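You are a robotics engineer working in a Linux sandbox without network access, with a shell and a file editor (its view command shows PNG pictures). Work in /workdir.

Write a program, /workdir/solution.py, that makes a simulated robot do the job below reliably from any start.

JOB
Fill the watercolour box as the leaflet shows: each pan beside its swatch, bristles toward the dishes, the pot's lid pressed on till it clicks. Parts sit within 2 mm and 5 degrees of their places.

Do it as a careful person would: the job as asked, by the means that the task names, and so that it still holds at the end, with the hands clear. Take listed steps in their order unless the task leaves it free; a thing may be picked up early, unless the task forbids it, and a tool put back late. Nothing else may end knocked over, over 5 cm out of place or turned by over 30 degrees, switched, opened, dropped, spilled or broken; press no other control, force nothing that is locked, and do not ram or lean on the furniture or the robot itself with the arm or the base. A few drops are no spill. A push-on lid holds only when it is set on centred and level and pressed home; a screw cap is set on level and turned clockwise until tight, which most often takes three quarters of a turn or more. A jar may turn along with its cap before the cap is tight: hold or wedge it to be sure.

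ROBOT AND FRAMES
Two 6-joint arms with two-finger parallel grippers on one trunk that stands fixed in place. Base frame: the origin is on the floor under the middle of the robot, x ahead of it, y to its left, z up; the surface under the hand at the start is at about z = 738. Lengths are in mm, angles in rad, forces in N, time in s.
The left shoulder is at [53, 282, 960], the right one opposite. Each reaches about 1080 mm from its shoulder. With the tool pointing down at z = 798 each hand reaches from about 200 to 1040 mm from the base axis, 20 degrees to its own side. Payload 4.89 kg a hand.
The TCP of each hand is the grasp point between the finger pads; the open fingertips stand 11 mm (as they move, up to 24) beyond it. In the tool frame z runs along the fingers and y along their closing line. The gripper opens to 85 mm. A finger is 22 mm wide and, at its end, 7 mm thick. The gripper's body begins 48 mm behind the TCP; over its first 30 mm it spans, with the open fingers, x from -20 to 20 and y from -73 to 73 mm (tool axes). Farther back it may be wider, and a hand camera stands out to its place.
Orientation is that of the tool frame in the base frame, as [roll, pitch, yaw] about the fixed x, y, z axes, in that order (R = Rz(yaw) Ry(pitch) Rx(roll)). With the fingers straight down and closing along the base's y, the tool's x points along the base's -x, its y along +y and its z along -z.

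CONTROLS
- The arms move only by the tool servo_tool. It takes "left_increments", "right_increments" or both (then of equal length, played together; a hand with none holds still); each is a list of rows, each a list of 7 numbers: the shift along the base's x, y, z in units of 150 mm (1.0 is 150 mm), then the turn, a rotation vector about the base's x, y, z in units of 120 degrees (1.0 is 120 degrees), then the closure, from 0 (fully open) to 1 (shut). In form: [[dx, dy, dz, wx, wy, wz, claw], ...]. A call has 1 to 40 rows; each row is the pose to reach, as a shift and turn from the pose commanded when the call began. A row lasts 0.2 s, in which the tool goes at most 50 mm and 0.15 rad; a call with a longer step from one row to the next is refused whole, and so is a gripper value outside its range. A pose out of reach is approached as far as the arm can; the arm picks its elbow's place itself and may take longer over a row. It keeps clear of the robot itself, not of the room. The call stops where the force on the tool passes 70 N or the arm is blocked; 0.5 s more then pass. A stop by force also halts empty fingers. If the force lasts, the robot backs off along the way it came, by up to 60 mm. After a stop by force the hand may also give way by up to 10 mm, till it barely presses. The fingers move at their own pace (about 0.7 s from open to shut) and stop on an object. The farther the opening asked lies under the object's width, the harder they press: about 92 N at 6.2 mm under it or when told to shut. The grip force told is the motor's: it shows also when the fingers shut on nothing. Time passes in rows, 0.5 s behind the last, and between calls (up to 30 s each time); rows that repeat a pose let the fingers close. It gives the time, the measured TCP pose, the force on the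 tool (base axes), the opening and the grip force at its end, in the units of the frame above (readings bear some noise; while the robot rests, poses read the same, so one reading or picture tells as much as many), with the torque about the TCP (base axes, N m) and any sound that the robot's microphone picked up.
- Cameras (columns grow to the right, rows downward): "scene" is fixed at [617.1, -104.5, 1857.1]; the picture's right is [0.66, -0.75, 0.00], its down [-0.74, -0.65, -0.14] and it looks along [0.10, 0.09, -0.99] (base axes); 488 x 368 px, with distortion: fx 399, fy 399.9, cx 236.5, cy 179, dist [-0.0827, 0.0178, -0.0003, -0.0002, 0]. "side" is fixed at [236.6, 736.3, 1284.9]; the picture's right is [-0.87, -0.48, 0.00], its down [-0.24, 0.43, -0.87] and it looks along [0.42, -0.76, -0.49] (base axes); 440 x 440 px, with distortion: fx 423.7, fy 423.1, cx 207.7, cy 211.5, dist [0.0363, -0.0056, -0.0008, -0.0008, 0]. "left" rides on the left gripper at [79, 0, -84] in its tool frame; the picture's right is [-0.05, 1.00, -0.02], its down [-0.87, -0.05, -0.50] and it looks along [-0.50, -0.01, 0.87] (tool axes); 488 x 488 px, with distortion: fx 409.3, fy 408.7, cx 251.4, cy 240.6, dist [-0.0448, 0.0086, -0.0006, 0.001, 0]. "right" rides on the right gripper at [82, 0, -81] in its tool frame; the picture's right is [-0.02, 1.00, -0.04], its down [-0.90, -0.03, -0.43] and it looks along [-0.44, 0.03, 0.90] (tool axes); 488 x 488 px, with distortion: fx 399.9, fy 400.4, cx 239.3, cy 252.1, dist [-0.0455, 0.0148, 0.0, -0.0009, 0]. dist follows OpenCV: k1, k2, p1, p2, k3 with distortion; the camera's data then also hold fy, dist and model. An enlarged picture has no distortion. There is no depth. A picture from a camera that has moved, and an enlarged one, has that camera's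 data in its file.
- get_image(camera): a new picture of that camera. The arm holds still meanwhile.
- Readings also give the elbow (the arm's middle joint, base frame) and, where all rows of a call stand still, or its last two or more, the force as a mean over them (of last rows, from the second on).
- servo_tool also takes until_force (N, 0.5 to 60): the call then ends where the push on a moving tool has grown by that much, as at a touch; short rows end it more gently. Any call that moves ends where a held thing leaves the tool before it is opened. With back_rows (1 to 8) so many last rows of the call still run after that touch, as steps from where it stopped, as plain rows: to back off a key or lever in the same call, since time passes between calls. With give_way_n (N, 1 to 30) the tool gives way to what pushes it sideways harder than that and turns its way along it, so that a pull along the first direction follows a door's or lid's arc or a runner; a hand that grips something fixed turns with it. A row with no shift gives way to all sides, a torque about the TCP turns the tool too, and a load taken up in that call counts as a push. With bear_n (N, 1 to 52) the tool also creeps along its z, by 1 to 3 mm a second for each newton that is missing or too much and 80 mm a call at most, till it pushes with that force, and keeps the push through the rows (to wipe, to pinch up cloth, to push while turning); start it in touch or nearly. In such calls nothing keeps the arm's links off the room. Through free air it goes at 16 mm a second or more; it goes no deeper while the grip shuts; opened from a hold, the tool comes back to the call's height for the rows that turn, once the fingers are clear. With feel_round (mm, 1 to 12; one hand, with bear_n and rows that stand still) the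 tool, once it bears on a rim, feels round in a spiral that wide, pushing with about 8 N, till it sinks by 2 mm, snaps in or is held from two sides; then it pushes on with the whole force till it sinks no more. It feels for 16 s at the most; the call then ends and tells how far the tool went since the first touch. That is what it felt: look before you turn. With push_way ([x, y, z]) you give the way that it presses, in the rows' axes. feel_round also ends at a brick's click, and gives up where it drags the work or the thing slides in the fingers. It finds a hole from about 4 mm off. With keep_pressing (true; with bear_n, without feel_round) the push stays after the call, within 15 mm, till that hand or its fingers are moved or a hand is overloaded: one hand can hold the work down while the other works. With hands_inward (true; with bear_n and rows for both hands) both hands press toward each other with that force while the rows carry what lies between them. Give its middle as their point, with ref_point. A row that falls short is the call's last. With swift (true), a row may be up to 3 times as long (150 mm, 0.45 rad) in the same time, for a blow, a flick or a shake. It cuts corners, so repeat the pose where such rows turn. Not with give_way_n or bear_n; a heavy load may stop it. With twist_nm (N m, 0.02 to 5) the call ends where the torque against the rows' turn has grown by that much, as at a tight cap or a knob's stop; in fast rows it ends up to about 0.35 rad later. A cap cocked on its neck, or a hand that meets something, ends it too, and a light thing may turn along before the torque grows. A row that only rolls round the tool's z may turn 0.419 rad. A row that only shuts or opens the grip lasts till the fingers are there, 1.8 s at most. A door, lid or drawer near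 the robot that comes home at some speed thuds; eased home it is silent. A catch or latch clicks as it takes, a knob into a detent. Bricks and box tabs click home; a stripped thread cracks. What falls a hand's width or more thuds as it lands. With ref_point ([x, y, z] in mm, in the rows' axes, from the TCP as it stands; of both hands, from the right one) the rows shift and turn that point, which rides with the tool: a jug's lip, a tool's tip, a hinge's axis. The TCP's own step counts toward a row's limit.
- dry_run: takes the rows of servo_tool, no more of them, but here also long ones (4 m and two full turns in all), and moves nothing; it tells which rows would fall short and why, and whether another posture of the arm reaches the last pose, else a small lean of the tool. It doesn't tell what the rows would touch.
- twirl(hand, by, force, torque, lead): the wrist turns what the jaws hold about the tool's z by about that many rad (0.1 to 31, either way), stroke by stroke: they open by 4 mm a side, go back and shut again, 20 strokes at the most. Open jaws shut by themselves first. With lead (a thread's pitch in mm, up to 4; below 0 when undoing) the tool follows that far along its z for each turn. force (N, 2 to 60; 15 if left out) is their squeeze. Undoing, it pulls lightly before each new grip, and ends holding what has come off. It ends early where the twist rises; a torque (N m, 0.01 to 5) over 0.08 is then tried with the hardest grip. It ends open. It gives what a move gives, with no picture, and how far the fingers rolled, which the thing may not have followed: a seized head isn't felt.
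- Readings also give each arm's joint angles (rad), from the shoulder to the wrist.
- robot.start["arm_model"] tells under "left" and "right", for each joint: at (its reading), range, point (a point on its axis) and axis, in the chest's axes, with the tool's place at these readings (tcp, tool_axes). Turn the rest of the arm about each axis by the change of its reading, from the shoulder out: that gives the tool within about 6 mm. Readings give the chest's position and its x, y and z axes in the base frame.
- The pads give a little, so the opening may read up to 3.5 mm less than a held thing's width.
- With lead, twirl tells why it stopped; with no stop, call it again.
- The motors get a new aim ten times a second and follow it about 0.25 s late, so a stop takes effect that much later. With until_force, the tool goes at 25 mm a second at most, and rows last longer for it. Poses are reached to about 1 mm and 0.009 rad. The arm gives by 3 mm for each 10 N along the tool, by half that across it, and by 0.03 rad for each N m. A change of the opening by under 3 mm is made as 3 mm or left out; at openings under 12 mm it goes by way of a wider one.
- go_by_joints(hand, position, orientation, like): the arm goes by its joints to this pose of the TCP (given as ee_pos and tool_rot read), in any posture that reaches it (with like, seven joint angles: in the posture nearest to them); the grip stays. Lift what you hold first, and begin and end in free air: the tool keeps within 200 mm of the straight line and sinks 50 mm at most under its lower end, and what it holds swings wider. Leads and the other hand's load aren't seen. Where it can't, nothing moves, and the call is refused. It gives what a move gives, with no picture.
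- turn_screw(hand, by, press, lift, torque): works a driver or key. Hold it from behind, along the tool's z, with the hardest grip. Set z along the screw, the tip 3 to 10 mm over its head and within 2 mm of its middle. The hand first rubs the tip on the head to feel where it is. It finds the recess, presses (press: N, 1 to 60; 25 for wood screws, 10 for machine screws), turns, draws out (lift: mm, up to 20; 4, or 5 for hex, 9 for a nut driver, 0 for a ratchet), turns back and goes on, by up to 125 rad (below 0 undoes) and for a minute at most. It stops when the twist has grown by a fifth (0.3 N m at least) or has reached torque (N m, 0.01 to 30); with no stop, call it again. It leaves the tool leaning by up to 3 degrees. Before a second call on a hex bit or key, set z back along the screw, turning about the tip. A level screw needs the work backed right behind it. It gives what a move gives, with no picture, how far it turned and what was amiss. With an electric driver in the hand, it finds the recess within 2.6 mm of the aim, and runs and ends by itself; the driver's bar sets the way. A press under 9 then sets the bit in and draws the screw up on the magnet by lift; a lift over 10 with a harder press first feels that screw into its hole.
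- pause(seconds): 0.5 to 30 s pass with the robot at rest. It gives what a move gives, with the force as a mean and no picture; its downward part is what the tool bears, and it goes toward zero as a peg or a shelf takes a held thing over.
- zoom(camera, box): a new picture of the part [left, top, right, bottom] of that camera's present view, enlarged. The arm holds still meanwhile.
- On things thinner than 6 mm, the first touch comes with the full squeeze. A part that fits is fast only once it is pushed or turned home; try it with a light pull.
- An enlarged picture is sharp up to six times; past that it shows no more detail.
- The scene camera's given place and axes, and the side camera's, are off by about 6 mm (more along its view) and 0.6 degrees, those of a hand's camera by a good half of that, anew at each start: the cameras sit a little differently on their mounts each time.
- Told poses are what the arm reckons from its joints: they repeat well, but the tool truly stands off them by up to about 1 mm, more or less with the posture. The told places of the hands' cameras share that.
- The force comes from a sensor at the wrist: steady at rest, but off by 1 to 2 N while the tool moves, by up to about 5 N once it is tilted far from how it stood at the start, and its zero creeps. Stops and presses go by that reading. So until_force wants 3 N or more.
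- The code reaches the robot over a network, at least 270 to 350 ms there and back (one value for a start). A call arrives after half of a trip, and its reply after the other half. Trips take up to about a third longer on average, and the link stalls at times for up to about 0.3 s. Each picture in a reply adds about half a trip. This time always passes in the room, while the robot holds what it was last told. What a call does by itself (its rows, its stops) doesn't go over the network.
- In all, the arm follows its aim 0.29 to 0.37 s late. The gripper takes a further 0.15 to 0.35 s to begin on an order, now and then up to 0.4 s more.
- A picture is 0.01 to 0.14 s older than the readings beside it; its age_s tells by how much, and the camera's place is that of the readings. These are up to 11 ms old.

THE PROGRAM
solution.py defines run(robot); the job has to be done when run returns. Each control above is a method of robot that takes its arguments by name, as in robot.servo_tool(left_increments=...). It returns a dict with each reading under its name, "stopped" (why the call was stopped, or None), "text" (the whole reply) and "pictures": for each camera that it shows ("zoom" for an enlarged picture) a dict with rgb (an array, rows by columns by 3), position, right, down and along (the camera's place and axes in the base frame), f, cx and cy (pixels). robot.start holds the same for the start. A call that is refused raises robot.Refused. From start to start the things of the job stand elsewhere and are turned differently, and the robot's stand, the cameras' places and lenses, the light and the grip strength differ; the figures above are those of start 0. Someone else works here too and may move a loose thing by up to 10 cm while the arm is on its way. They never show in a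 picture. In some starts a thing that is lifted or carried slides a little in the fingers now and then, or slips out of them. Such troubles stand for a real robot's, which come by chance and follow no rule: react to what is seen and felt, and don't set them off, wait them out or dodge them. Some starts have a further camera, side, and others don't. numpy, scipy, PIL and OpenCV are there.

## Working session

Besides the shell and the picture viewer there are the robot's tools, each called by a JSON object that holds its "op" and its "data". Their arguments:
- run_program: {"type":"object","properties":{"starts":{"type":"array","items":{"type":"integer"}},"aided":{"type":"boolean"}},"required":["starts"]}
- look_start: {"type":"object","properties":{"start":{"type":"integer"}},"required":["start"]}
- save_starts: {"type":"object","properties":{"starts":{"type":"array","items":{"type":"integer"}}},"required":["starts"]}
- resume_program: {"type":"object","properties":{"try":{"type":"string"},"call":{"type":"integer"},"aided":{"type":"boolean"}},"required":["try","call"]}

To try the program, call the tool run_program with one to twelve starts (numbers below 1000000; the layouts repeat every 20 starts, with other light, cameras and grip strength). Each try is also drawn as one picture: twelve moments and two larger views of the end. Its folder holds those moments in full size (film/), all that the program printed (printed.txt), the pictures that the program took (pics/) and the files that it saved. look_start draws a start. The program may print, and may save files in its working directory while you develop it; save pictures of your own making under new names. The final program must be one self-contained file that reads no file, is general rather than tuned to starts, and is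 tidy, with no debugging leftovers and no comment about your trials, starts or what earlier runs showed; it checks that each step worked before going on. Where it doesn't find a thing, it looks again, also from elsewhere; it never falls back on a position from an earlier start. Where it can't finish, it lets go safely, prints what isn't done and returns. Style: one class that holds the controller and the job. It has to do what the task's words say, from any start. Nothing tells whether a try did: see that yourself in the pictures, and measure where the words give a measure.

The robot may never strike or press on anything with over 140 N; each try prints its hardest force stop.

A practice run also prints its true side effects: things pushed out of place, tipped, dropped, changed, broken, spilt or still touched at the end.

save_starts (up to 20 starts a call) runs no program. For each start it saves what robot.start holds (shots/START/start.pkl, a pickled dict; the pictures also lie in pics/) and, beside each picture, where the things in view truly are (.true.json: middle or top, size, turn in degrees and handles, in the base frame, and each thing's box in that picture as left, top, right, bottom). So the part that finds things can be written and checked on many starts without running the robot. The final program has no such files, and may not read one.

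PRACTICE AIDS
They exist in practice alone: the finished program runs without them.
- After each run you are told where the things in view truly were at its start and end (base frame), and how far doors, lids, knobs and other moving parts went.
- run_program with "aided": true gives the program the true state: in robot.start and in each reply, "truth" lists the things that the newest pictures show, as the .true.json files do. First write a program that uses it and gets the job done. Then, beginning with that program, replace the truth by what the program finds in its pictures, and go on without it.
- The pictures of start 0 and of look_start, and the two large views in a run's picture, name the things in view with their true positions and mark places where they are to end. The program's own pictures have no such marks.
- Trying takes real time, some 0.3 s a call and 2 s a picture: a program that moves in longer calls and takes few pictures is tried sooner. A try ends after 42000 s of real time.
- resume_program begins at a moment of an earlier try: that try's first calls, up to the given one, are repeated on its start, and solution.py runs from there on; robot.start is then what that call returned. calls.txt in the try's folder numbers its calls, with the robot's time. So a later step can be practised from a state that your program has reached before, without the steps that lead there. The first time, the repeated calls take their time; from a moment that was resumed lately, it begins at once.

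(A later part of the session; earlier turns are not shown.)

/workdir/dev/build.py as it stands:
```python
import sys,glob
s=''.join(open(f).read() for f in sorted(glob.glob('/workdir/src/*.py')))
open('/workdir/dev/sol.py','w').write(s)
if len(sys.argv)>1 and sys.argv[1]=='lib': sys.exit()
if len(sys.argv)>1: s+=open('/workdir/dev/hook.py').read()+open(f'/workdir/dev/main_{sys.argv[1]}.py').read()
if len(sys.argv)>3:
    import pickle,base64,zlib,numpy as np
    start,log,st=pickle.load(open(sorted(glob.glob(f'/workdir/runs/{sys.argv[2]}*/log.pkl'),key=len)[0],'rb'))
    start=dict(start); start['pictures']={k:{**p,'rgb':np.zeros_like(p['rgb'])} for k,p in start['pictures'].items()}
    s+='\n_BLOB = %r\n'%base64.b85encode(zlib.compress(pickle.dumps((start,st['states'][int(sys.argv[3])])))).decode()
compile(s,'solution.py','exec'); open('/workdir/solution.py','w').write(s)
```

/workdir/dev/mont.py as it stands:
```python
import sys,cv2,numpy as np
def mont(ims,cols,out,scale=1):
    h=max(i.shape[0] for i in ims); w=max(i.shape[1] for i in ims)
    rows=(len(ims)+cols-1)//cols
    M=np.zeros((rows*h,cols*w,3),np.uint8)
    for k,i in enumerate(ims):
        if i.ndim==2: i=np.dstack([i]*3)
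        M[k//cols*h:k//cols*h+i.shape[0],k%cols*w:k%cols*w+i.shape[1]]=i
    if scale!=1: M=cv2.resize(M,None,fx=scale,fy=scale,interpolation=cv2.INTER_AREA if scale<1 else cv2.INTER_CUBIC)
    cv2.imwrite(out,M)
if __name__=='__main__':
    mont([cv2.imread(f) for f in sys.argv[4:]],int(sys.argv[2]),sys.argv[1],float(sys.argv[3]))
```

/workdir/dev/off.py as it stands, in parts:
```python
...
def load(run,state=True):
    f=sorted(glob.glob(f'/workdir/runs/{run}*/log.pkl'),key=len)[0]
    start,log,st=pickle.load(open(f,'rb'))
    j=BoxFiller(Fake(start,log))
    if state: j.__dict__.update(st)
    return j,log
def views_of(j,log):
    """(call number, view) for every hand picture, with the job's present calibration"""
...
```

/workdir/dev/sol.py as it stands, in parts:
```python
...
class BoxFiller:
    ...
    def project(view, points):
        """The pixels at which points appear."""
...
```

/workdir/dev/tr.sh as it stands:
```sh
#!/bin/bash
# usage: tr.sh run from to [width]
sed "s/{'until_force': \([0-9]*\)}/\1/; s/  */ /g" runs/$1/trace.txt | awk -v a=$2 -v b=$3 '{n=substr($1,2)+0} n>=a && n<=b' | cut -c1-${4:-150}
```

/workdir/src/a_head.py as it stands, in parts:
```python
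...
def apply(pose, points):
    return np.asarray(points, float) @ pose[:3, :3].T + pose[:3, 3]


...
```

View /workdir/v/a.png

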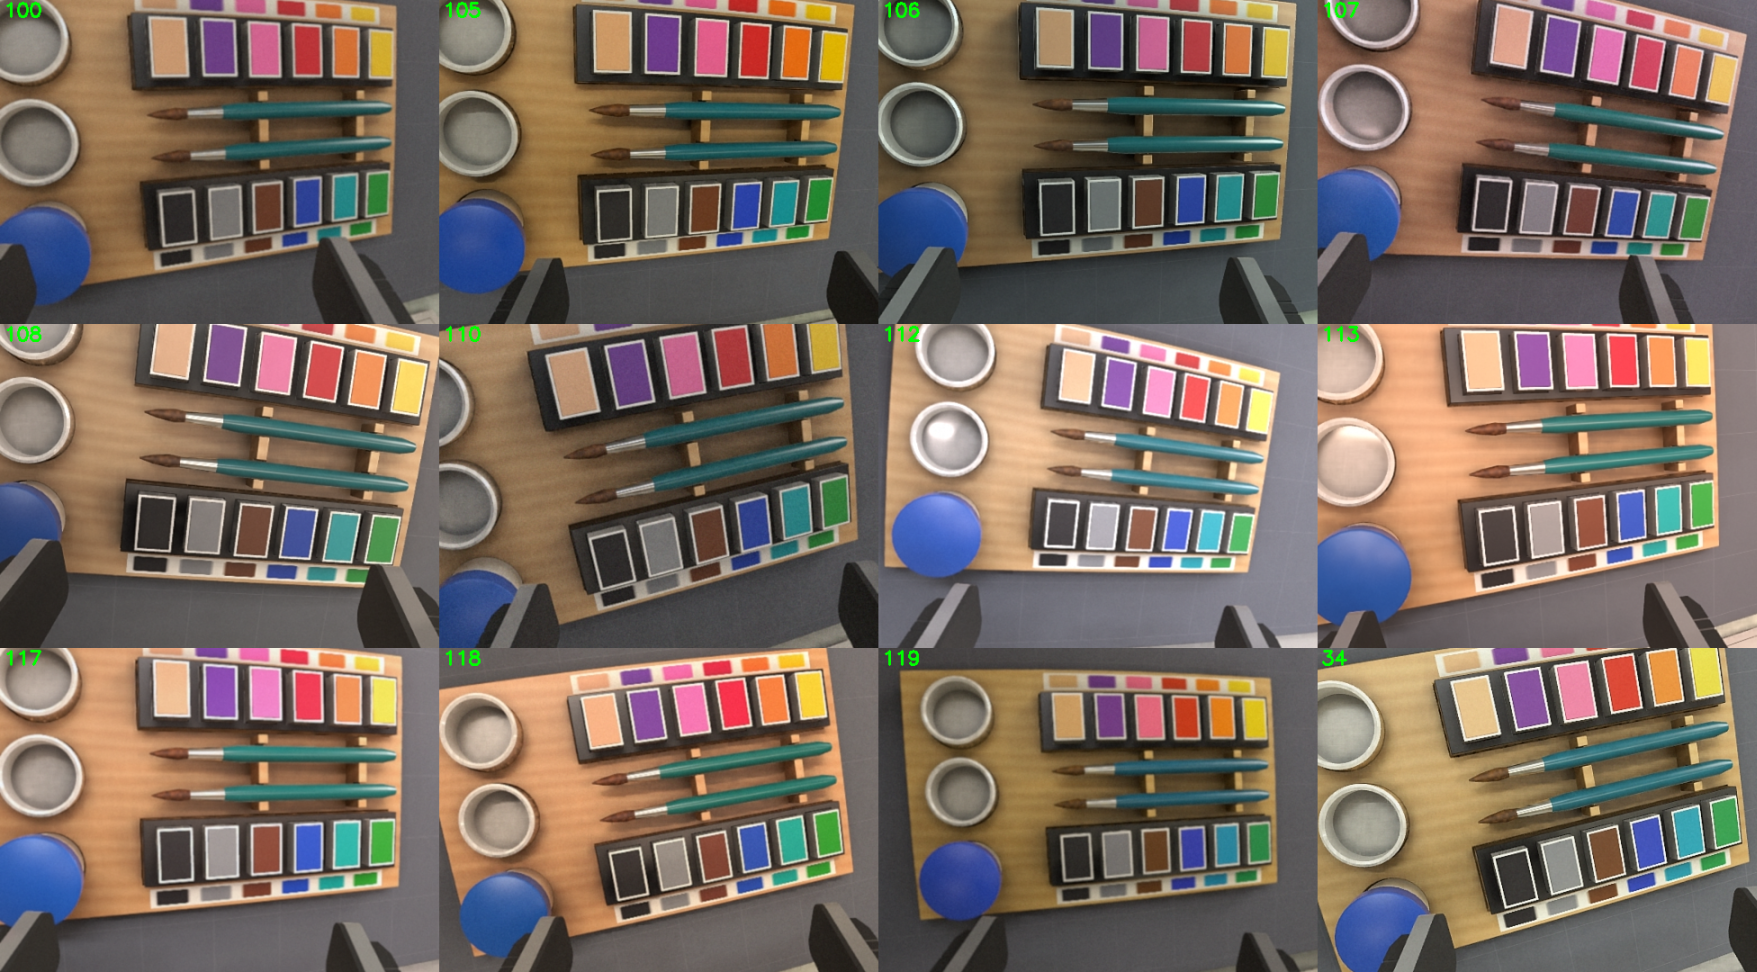

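```bash
cd /workdir && dev/tr.sh 017_start107 555 602 130 | grep "seated\|move\|jaws" | grep -v "pan\|brush" | head -20; echo; for r in runs/017_*; do echo -n "${r#*start}: "; awk '/advance middle dish/{f=1} /advance lid/{f=0} f' $r/trace.txt | grep "until_force': 8" | sed 's/.*} \([a-z]\).* \(-*[0-9.]*\) *\] F.*, \(.*\)\] \[.*/\1\2 F\3/' | tr '\n' ' '; grep "seated True \(pot\|near dish\|middle dish\)" $r/trace.txt | tr -d '[]' | awk '{printf " (%s,%s)", $(NF-3), $(NF-1)}' | cut -c1-40; done; cat > /tmp/a.py <<'E'
import sys; sys.path.insert(0,'/workdir/dev')
from off import *
j,log=load('017_start107'); V={v.call:v for v in views_of(j,log)}; print(j.scale)
ims=[]
for c,x in ((516,0),(518,0),(537,-53),(539,-53),(557,53),(559,53),(516,-53),(518,53)):
    v=V[c]; px=j.project(v,apply(j.box,np.multiply((x,-142,8),j.scale))); ims.append(cv2.resize(cv2.getRectSubPix(v.rgb[...,::-1].copy(),(170,170),tuple(px)),(400,400),interpolation=cv2.INTER_CUBIC))
mont(ims,4,'v/a.png')
E
python /tmp/a.py
```

```text
#559 t=1110 fit track_box box 2 sup 0.85 n 158 moved [ 0.2 0.5 -0.1 0. 0. -0. ]
#559 t=1110 fit inspect pot 2 sup 0.80 n 266 moved [-0.3 -0.3 -0.1 -0.6 -0.1 -0. ]
#559 t=1110 fit inspect pot 2 sup 0.80 n 266 moved [-0. -0. 0. -0.1 -0. -0. ]
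#559 t=1110 fit inspect pot 2 sup 0.75 n 154 moved [-0. 0. 0.6 0.2 0.3 -0. ]
#559 t=1110 seated True pot [ -0. -0.2 -0.7 -0. -0.7 -52.9]
#563 t=1117 fit inspect lid 2 sup 0.80 n 163 moved [-0.5 -0.2 0.6 0.1 -0.5 0.1]
#563 t=1117 fit inspect lid 2 sup 0.80 n 160 moved [ 0. -0. 0. 0. -0.1 0. ]
#563 t=1117 fit inspect lid 2 sup 0.47 n 272 moved [-0. 0. 0.2 -0. -0.1 -0. ]
#565 t=1121 fit pick lid 1 sup 0.84 n 85 moved [-0.2 -0.3 -0.1 0. 0.1 0.6]
#566 t=1124 move left 7 free left [ 0.4 0.5 -0.2] F [0.3, 0.2, -0.4] []
#568 t=1127 jaws left 40.5 -> 45.1 28.5 F [-0.3, 0.1, 0.1]
#571 t=1133 fit check_load lid 1 sup 0.77 n 69 moved [-0.1 -0.2 -0.1 0.4 1. -0. ]
#571 t=1133 fit check_load lid 1 sup 0.77 n 72 moved [ 0.2 -0.4 -0.6 0.4 0.9 -0. ]
#571 t=1133 fit track_box box 1 sup 0.91 n 48 moved [-0.1 -0.3 -0.3 0. 0. -0. ]
#572 t=1136 move left 7 free left [-1.1 0.4 -0.4] F [-0.3, 0.4, 0.4] []
#574 t=1140 move left 8 free left [-0.5 0.2 -4.3] F [-1.0, 0.5, 7.4] []
#575 t=1142 jaws left 54.5 -> 54.2 0.1 F [-0.1, 0.0, 0.2]
#580 t=1150 fit track_box box 2 sup 0.85 n 196 moved [ 0.3 0.2 -0.3 0. 0. 0.1]
#580 t=1150 fit inspect lid 2 sup 0.85 n 164 moved [-0.2 -0.1 0.1 0.1 -0. -0. ]
#580 t=1150 fit inspect lid 2 sup 0.85 n 164 moved [-0. 0. 0. 0. -0. -0.]

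100: f-3.9 F6.8 s-3.9 F1.2 s-8.7 F2.0 s-8.7 F1.7 f-2.8 F4.9  (0.,-0.5) (-0.3,-0.2) (-0.6,-0.2) (-0.5
105: f F7.0 s-4.4 F1.0 f-3.8 F6.2  (0.2,-0.5) (-0.4,-0.3) (-0.8,-0.) (-0.1
106: s-4.1 F1.2 s-4.2 F0.9 s F1.4  (-0.2,-0.4) (-0.2,-0.5) (-0.8,-0.3) (-0
107: s-6.6 F-0.1 s-6.4 F0.2 f-3.9 F7.0  (0.7,-3.9) (0.9,-3.8) (-0.7,-0.7) (0.9,
108: s-4.6 F0.4 s-4.7 F-0.2 s-6.3 F0.2  (-0.5,-0.7) (-0.5,-0.7) (-1.,-0.2) (-0.
110: s-4.3 F0.5 f-4.7 F7.6 s-8.8 F0.7 s-8.8 F0.9 f-2.6 F3.6  (-0.4,-0.3) (-0.1,-0.4) (-0.7,-0.3) (-0
112: s-4.6 F0.8 s-4.4 F0.7 s-4.1 F0.9  (-0.2,-0.4) (-0.3,-0.4) (-0.8,-0.3) (-0
113: s-4.1 F0.5 s-4.3 F0.7 f-3.3 F6.2  (-0.2,-0.2) (-0.2,-0.1) (-1.1,-0.1) (-0
117: s-4.2 F1.9 s-4.6 F0.3 s-6.1 F0.1  (0.2,-0.5) (-0.2,-0.1) (0.3,-5.) (-0.4,
118: s-4.4 F-0.1 s-4.6 F-0.3 f-3.6 F7.5  (-0.,-0.2) (-0.2,-0.3) (-1.1,-0.2) (0.2
119: s-4.5 F0.8 s-4.8 F0.9 f-3.6 F3.7  (-0.,-0.1) (-0.2,-0.5) (-0.4,-0.6) (-0.
34: s F0.8 s-4.3 F0.7 s-6.1 F0.7  (0.7,-0.8) (0.1,-0.5) (-0.5,-0.4) (0.,-
0.9799858195684734
```

View /workdir/v/a.png

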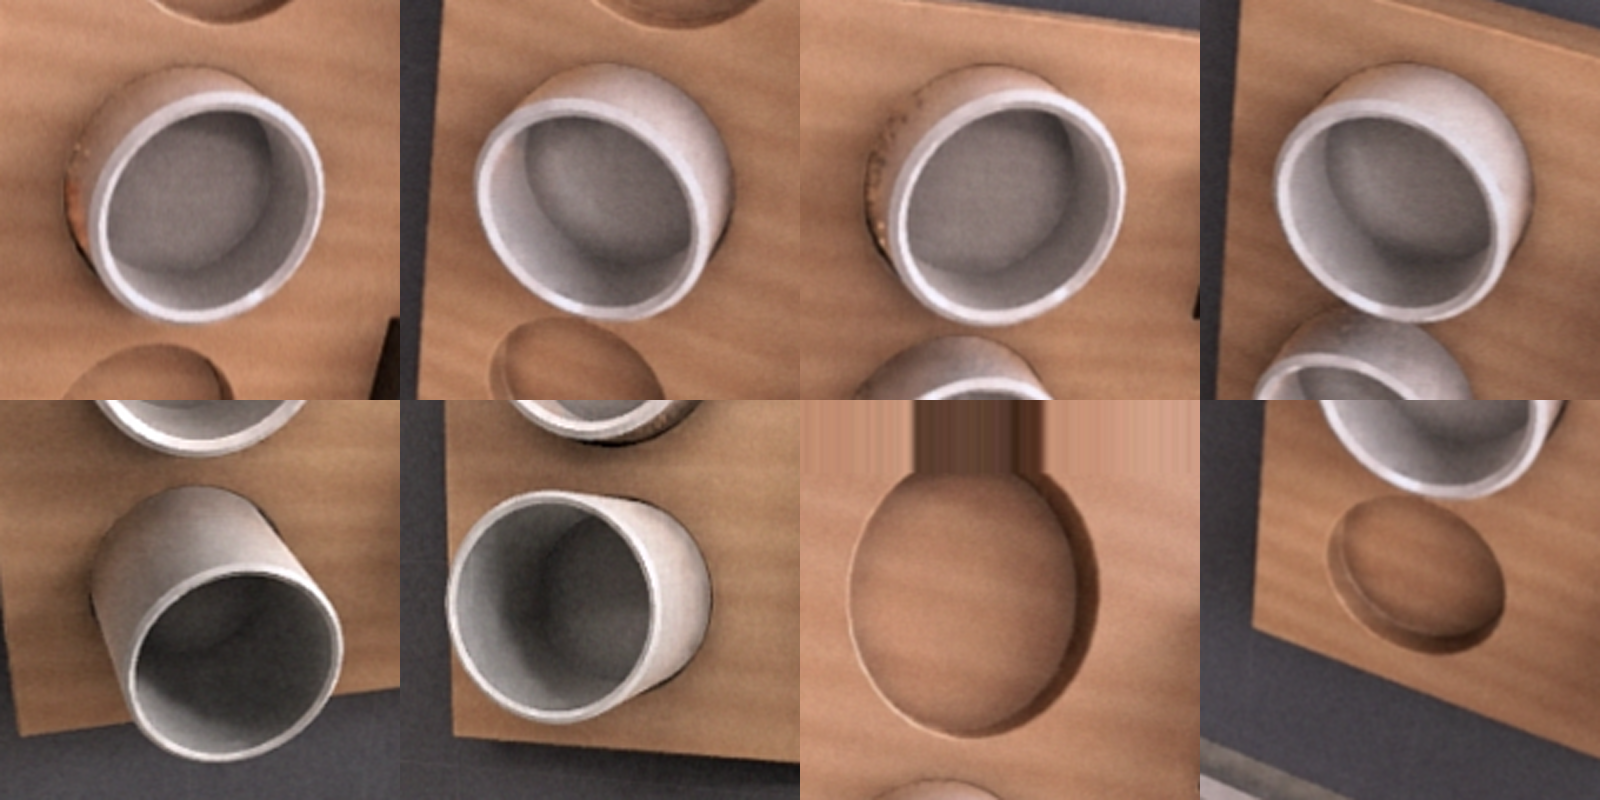

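```bash
cd /workdir && ls && ls runs 2>/dev/null | tail -20; wc -l src/*.py; cat src/a_head.py
```

```text
dev
pics
runs
shots
solution.py
src
start0
v
016_start1
016_start14
016_start16
016_start2
016_start3
016_start34
016_start4
016_start9
017_start100
017_start105
017_start106
017_start107
017_start108
017_start110
017_start112
017_start113
017_start117
017_start118
017_start119
017_start34
  156 src/a_head.py
  247 src/b_arm.py
  366 src/c_see.py
  137 src/d_box.py
  250 src/e_parts.py
  137 src/f_plan.py
  119 src/g_hand.py
  172 src/h_job.py
 1584 total
"""Fill the watercolour box in the leaflet's order: rails, brushes, pans, dishes, pot, lid.

The hand cameras are calibrated on the box's swatches. Every part is then located by
fitting the edges of its model to pictures: before it is taken, in the hand, and in its seat.
Poses are 4 x 4 matrices, lengths are in mm and angles in rad.
"""
from functools import partial
from itertools import product
from types import SimpleNamespace

import cv2
import numpy as np
from numpy.linalg import inv, norm
from scipy import fft, ndimage
from scipy.optimize import least_squares, linear_sum_assignment
from scipy.spatial.transform import Rotation

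DEG = np.pi / 180
SIDE = {"left": 1, "right": -1}
DOWN = np.diag([-1.0, 1.0, -1.0, 1.0])
OVER = np.diag([1.0, -1.0, -1.0, 1.0])
WIDE = 85.0
TIP = (0, 0, 24)
PAD_HALF_WIDTH = 11.0
TABLE_GUESS = 738.0

# The kit at its design size; its true scale is measured on the box. The box's frame lies on
# its top, midway between the swatches, with x toward the far row and y away from the wells.
HALF = {"rail": (20, 88, 7), "brush": (5, 82.3, 5), "pan": (15.5, 10, 8.5),
        "dish": (22, 22, 10), "pot": (20, 20, 21.5), "lid": (23.2, 23.2, 5.9)}
COUNT = {"rail": 2, "brush": 2, "pan": 12, "dish": 2, "pot": 1, "lid": 1}
LONG, ROUND = ("rail", "brush"), ("dish", "pot", "lid")
CELLS, PITCH = (70, 42, 14, -14, -42, -70), 28
SWATCH_X, RAIL_X, BRUSH_X, WELL_X, WELL_Y = 76.43, 47, 12, 53, -142
BOX_SPAN = ((-85, -180, -18), (85, 100, 0))
# The brushes lie in two notched bars: at first on a stand on the mat, in the end in the box.
REST_HEIGHT = 16.3
REST_SPANS = [((x - half, y - 3, low), (x + half, y + 3, high)) for y in (55.8, -14.8)
              for x, half, low, high in ((0, 22.8, 0, 9), (0, 6.7, 9, REST_HEIGHT),
                                         (20, 2.8, 9, REST_HEIGHT), (-20, 2.8, 9, REST_HEIGHT))]
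MAT_SPAN = ((-161, -441, -28), (161, 361, -18))
LABEL_HEIGHT = 0.2
HANDLE_LENGTH = 122.4
# How deep each part sinks into its seat, how high over its foot the fingertips may hold it,
# and how far from its middle.
SINK = {"rail": 5, "brush": 7.3, "pan": 7.5, "dish": 7, "pot": 7.3, "lid": 8}
GRIP_HEIGHTS = {"rail": (6.4, 9.5), "brush": (1.6, 3.2), "pan": (8.8, 11, 13), "dish": (9, 14),
                "pot": (20, 30), "lid": (1.8, 6)}
GRIP_OFFSETS = {"rail": (0, 7, -7, 30, -30), "brush": (34, 0, 17, 50, 62, -17), "pan": (0, 2.5, -2.5)}
SQUEEZE = 5
# How far off a close and a rough guess of a pose may be, along and about its axes.
CLOSE, ROUGH = (1, 1, 1, 0.015, 0.015, 0.02), (8, 8, 12, 0.01, 0.01, 0.03)


def shift(x, y, z):
    pose = np.eye(4)
    pose[:3, 3] = x, y, z
    return pose


def turn(x, y, z):
    pose = np.eye(4)
    pose[:3, :3] = cv2.Rodrigues(np.array([x, y, z], float))[0]
    return pose


def rotvec(pose):
    return Rotation.from_matrix(pose[:3, :3]).as_rotvec()


def apply(pose, points):
    return np.asarray(points, float) @ pose[:3, :3].T + pose[:3, 3]


def placed(pose, point):
    """The pose's orientation at another point."""
    return shift(*(point - pose[:3, 3])) @ pose


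def nudged(pose, step):
    """The pose shifted by step[:3] and turned about its own origin by step[3:]."""
    return placed(turn(*step[3:]) @ pose, pose[:3, 3] + step[:3])


def between(start, end):
    """The step that nudges one pose onto another."""
    return np.r_[end[:3, 3] - start[:3, 3], rotvec(end @ inv(start))]


def heading(pose):
    return np.arctan2(pose[1, 0] - pose[0, 1], pose[0, 0] + pose[1, 1])


def levelled(pose):
    return shift(*pose[:3, 3]) @ turn(0, 0, heading(pose))


def upward(pose):
    """The axis of the pose's own frame that points most nearly up."""
    axis = np.abs(pose[2, :3]).argmax()
    return np.eye(3)[axis] * np.sign(pose[2, axis])


def facing_up(axis):
    """An orientation that has this axis of its own frame pointing up."""
    pose = np.eye(4)
    pose[:3, :3] = np.roll(axis, 1), np.cross(axis, np.roll(axis, 1)), axis
    return pose


def unspun(pose, axis):
    """The pose turned about one of its own axes till the next one points as far up as it can."""
    return pose @ turn(*np.eye(3)[axis] * np.arctan2(pose[2, axis - 1], pose[2, (axis + 1) % 3]))


def unit(vectors):
    return vectors / (norm(vectors, axis=-1, keepdims=True) + 1e-9)


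def strongest(fits):
    return max(fits, key=lambda result: result.evidence)


def block(pose, low, high, scale=1.0):
    """A solid cuboid, as its middle's pose and its half sizes."""
    low, high = np.multiply(low, scale), np.multiply(high, scale)
    return pose @ shift(*(low + high) / 2), np.abs(high - low) / 2


HOVER = shift(0, 0, -34)


class BoxFiller:
    """The controller and the job. A step that fails raises RuntimeError and is tried anew."""

    def __init__(self, robot):
        self.robot = robot
        self.reading = robot.start
        self.random = np.random.default_rng(0)
        self.opening = {hand: WIDE for hand in SIDE}
        self.arm_error = {hand: np.zeros(3) for hand in SIDE}
        self.mount_error = {hand: np.eye(4) for hand in SIDE}
        self.lens = {hand: self.make_view(robot.start["pictures"][hand], hand) for hand in SIDE}
        self.mount = {hand: self.lens[hand].mount for hand in SIDE}
        self.scale = 0.96
        self.box = None
        self.mat = None
        self.seats = {}
        self.parts = []
        self.stand = []
        self.decoys = []
        self.tried_grips = []
        self.hand = "left"
        self.held = None
        self.clicked = False
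```

```bash
cd /workdir && cat src/g_hand.py src/h_job.py
```

```text
    # ------------------------------------------------------------------ handling

    def pick(self, plan):
        """Take a part, after a last look that it is still there."""
        hand, part, take = plan.hand, plan.part, inv(plan.part.pose) @ plan.take.pose
        self.tried_grips.append(part.pose @ plan.grip)
        self.make_room(hand)
        self.opening[hand] = plan.take.opening
        self.travel(hand, part.pose @ take @ HOVER)
        view = self.snap(hand, self.corners("rail", part.pose) if part.kind == "rail" else None)
        found = self.fit(part.kind, part.pose, [view], [1.5, 1.5, 0.2, 0.004, 0.004, 0.03],
                         solids=self.things(but=part))
        if found.support < 0.4:
            self.decoys.append(part.pose)
            raise RuntimeError(f"the {part.kind} is no longer where it was")
        part.pose = found.pose
        if self.move(hand, part.pose @ take, 3.5, until_force=7):
            raise RuntimeError(f"the fingers met something on their way to the {part.kind}")
        self.settle(hand, part.pose @ take, [TIP])
        width = self.jaws(hand, plan.width - SQUEEZE)
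        if not self.gripping(hand) or width > plan.width + 1.5:
            raise RuntimeError(f"the fingers did not close on the {part.kind}")
        pose = inv(self.tool(hand)) @ part.pose
        closing = pose[:3, :3] @ plan.grip[:3, 1]
        pose = turn(*np.cross(closing, [0, 1, 0])) @ pose
        self.held = SimpleNamespace(hand=hand, part=part, width=plan.width,
                                    pose=placed(pose, (inv(self.tool(hand)) @ part.pose)[:3, 3] * [1, 0, 1]))
        self.move(hand, shift(0, 0, 24) @ self.tool(hand), 7)

    def check_load(self, view):
        """Measure how the part sits between the fingers."""
        hand, kind = self.held.hand, self.held.part.kind
        tool = view.pose @ inv(self.mount[hand] @ self.mount_error[hand])
        fits = [self.fit(kind, tool @ self.held.pose, [view], spread, tool[:3, :3], self.things())
                for spread in ([0.6, 0.3, 0.25, 0.005, 0.02, 0.005], [4, 0.3, 3, 0.005, 0.2, 0.005])]
        found = fits[fits[1].support > fits[0].support + 0.15]
        if found.support < 0.4:
            raise RuntimeError(f"the {kind} cannot be made out in the fingers")
        self.held.pose = inv(tool) @ found.pose

    def release(self):
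        """Open as far as there is room, and draw the fingers up."""
        hand, part, width = self.held.hand, self.held.part, self.held.width
        part.pose = self.tool(hand) @ self.held.pose
        _, opening = self.room(hand, shift(0, 0, 2) @ self.tool(hand), width, self.obstacles())
        self.held = None
        self.jaws(hand, opening)
        self.move(hand, shift(0, 0, 30) @ self.tool(hand), 5)

    def tip_in(self, target, sink):
        """Dip a corner of a rail into its pocket, slide it to the walls and lay the rail level."""
        half = self.half("rail")
        foot = placed(self.box, apply(target, [0, 0, -half[2]]))
        for slide, height, dip in ((1.8, 5, 1.7), (1.8, 0.3, 1.7), (-0.6, 0.3, 1.7), (-0.9, -3, 0)):
            tipped = shift(slide, slide, sink + height) @ turn(dip / half[1], -dip / half[0], 0)
            self.move(self.held.hand, foot @ tipped @ inv(foot) @ target @ inv(self.held.pose), 1.2,
                      until_force=8)

    def lower(self, target, sink):
        """Lower the held part toward a target till it bears; returns how much too high it is."""
        hand, kind, goal = self.held.hand, self.held.part.kind, target @ inv(self.held.pose)
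        above = shift(0, 0, sink + 2.5) @ goal
        if self.room(hand, shift(0, 0, 2.5) @ goal, self.held.width, self.obstacles())[0] < -0.5:
            raise RuntimeError(f"the {kind} sits badly in the fingers")
        if kind == "rail" and sink:
            self.tip_in(target, sink)
        elif not self.move(hand, above, 3, until_force=7):
            self.settle(hand, above, self.corners(kind, self.held.pose))
        self.move(hand, shift(0, 0, -4.5) @ goal, 1.2, until_force=8)
        if kind == "lid":
            self.listen()
        return self.tool(hand)[2, 3] - goal[2, 3]

    def put(self, target, sink):
        """Set the held part down at a target, sunk by so much into the box or else on the mat."""
        hand, kind, in_box = self.held.hand, self.held.part.kind, inv(self.box) @ target
        self.travel(hand, shift(0, 0, sink + 10) @ target @ inv(self.held.pose))
        for offset in ((0, 0), (0, 0), (0.8, 0), (-0.8, 0), (0, 0.8), (0, -0.8)):
            view = self.snap(hand)
            self.check_load(view)
            if sink:
                view.fingers += self.load(hand, self.tool(hand))
                self.track_box([view])
            height = self.lower(shift(*offset, 0) @ self.box @ in_box, sink)
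            if height < (1.3 if kind == "rail" and sink else 3):
                return self.release()
            self.move(hand, shift(0, 0, max(4, sink + 9 - height)) @ self.tool(hand), 6)
        raise RuntimeError(f"the {kind} does not go in")

    def recover(self):
        """After a failed step: get the hand empty and clear of the work."""
        hand = self.hand
        if self.held and not self.gripping(hand):
            part = self.held.part
            part.pose, self.held = self.tool(hand) @ self.held.pose, None
            self.move(hand, shift(0, 0, 30) @ self.tool(hand), 6)
            self.search(part)
        elif self.held:
            self.set_aside()
        elif self.lowest(self.gripper(hand), self.tool(hand)) < TABLE_GUESS + 70:
            if self.gripping(hand):
                self.jaws(hand, self.reading[hand + "_width"] + 5)
            self.move(hand, shift(0, 0, 30) @ self.tool(hand), 6)

    def set_aside(self):
        """Set the held part down on a free place if there is a way to one, else where it is."""
        hand, part = self.held.hand, self.held.part
        self.move(hand, shift(0, 0, 20) @ self.tool(hand), 6)
        now = self.tool(hand) @ self.held.pose
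        for target in sorted(self.stagings(part, facing_up(upward(now))),
                             key=lambda pose: norm(between(now, pose)[3:])):
            goal = target @ inv(self.held.pose)
            if self.access(hand, shift(0, 0, 4) @ goal, self.held.width, self.obstacles()):
                self.travel(hand, shift(0, 0, 25) @ goal)
                break
        drop = self.lowest(self.load(hand, self.tool(hand))) - self.levels()[0] + 5
        self.move(hand, shift(0, 0, -drop) @ self.tool(hand), 1.5, until_force=5)
        self.release()

    # ------------------------------------------------------------------ the job

    def offset(self, part, seat):
        """How far a part's middle is from its place in a seat, in the box's axes."""
        return apply(inv(self.box), part.pose[:3, 3]) - seat.place

    def targets(self, seat):
        """The poses in which a part fills a seat, allowing for the play of its rail or pot."""
        base = seat.base and seat.base.part
        play = self.offset(base, seat.base) * [0.5, 0.5, 0] if base else 0
        step = 15 if seat.kind in ROUND else 360 if seat.kind == "brush" else 180
        return [self.box @ shift(*(seat.place + play)) @ turn(0, 0, yaw * DEG)
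                for yaw in range(0, 360, step)]

    def seated(self, part, seat):
        """Whether the part's measured pose is that of the seat, with no end standing proud."""
        offset, yaw = self.offset(part, seat), heading(inv(self.box) @ part.pose)
        proud = offset[2] + np.abs(part.pose[2, :2]) @ self.half(part.kind)[:2]
        level = part.pose[2, 2] > np.cos(8 * DEG) and -4 < proud < 2.7
        if seat.kind == "brush":
            return level and norm(offset[:2]) < 1.4 and abs(yaw) < 4 * DEG
        return level and norm(offset[:2]) < 1.8 and (seat.kind in ROUND or abs(np.sin(yaw)) < 4 * DEG)

    def unfilled(self):
        return [seat for seat in self.seats.values() if seat.part is None]

    def loose(self):
        used = [id(seat.part) for seat in self.seats.values()]
        return [part for part in self.parts if id(part) not in used]

    @staticmethod
    def match(seats, parts):
        """The pans among the parts, under the names of the cells whose swatches suit them best."""
        cells = [seat for seat in seats if seat.kind == "pan"]
        pans = [part for part in parts if part.kind == "pan"]
        costs = np.minimum(0.27, [[0.2 if pan.paint is None else norm(pan.paint - cell.colour)
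                                   for pan in pans] for cell in cells])
        return {cells[i].name: pans[j] for i, j in zip(*linear_sum_assignment(costs ** 2))}

    def choose(self, seat):
        """The loose part that belongs in a seat, or None if it has not been found."""
        if seat.kind == "pan":
            return self.match(self.unfilled(), self.loose()).get(seat.name)
        return min((part for part in self.loose() if part.kind == seat.kind), default=None,
                   key=lambda part: norm(self.offset(part, seat)))

    def deliver(self, part, seat):
        """Put a part in its seat; without a seat or a way to it, set it down on the mat."""
        direct = seat and upward(part.pose)[2] > 0 and self.plan(part, self.targets(seat))
        plan = direct or self.way_round(part)
        self.pick(plan)
        self.put(plan.target, SINK[part.kind] * self.scale if direct else 0)

    def press_lid(self, lid):
        """Press on the lid's middle with the fingertips, ever harder; returns whether it clicked."""
        top = apply(lid.pose, self.half("lid") * [0, 0, 1])
        pose = shift(*top) @ DOWN @ shift(0, 0, -self.fingertip(15))
        hand = min(SIDE, key=lambda name: norm(self.outward(name, top)))
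        way = self.access(hand, shift(0, 0, 8) @ pose, 6, self.obstacles(), (0, 3, 6))
        if not way:
            raise RuntimeError("the lid cannot be reached")
        self.make_room(hand)
        self.opening[hand] = way.opening
        self.travel(hand, way.pose)
        for force in (20, 35, 48, 60):
            if not self.clicked:
                self.move(hand, shift(0, 0, -48) @ way.pose, 1.25, until_force=force)
                self.listen()
        self.move(hand, way.pose, 3)
        return self.clicked

    def strays(self, seat):
        """The parts, but for the one that a seat wants, that lie in the box out of their place."""
        chosen = [(self.choose(other), other) for other in self.unfilled()]
        kept = [id(part) for part, home in chosen if part and (home is seat or self.seated(part, home))]
        return [part for part in self.loose() if self.in_box(part.pose) and id(part) not in kept]

    def advance(self, seat):
        """Do the next thing that a seat needs."""
        part = max(self.strays(seat), default=self.choose(seat), key=lambda stray: stray.pose[2, 3])
        if part is None:
            self.take_stock(self.sweep(self.random.uniform(-40, 40)))
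            self.decoys.clear()
        elif not self.inspect(part) or self.doubted(part):
            self.decoys.append(part.pose)
            self.search(part)
        elif any(stray is part for stray in self.strays(seat)):
            self.deliver(part, None)
        elif self.choose(seat) is part:
            if not self.seated(part, seat):
                self.deliver(part, seat)
            elif seat.kind != "lid" or self.clicked:
                seat.part = part
            elif not self.press_lid(part):
                self.deliver(part, seat)

    def take_stock(self, views):
        """Check all that the views show: reopen upset seats, strike lost parts, find missing ones."""
        self.track_box(views)
        seats = {id(seat.part): seat for seat in self.seats.values()}
        for part in self.parts:
            near, seat = self.views_on(part.pose, views), seats.get(id(part))
            if len(near) < 3 or (seat and seat.kind in ("rail", "pot")):
                continue
            known, support = part.pose, self.recognise(part, near, 0.45)
            if seat and support > 0.4 and self.seated(part, seat):
                part.pose = known
            elif seat:
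                print(f"{seat.name}: to be looked at again")
                seat.part = None
            elif support < 0.33:
                self.strike(part)
        self.discover(views)

    def review(self):
        """Look the full box over and reopen each seat whose part is not right."""
        hand, views = self.handy(self.box[:3, 3]), []
        for y, sway in product((-120, -40, 40), (-20, 20)):
            views += self.look(hand, apply(self.box, [0, y, 10]), 220, 0, -12 * DEG, sway * DEG)
        self.take_stock(views)
        for name, pan in self.match(self.seats.values(), self.parts).items():
            if self.seats[name].part is not pan:
                self.seats[name].part = None

    def prepare(self):
        self.withdraw()
        self.lay_out(self.calibrate())
        views = self.sweep()
        self.discover(views)
        self.find_stand(views)

    def withdraw(self):
        self.recover()
        for hand in sorted(SIDE, key=lambda name: name != self.hand):
            self.park(hand)

    def attempt(self, name, step, tries=1):
        """Take a step, recovering after each failure; returns whether it got through."""
        for _ in range(tries):
            for action in (step, self.recover, self.recover, self.recover):
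                try:
                    action()
                except (RuntimeError, ValueError, self.robot.Refused) as trouble:
                    print(f"{name}: {trouble}")
                    continue
                if action is step:
                    return True
                break
        return False

    def fill(self):
        """Work at the first empty seat till none is left; returns False if one uses up its turns."""
        while self.unfilled():
            seat = self.unfilled()[0]
            seat.turns += 1
            if seat.turns > 30:
                return False
            self.attempt(seat.name, partial(self.advance, seat))
        return True

    def run(self):
        going, reviewed = self.attempt("survey", self.prepare, 5), None
        while going and self.fill() and reviewed != len(self.tried_grips):
            going, reviewed = self.attempt("review", self.review, 5), len(self.tried_grips)
        undone = [seat.name for seat in self.unfilled()] if self.seats else ["the whole box"]
        if not self.attempt("withdrawal", self.withdraw, 5):
            undone.append("clearing the hands")
        print("Not done: " + ", ".join(undone) if undone else "The box is filled.")


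def run(robot):
    BoxFiller(robot).run()
```

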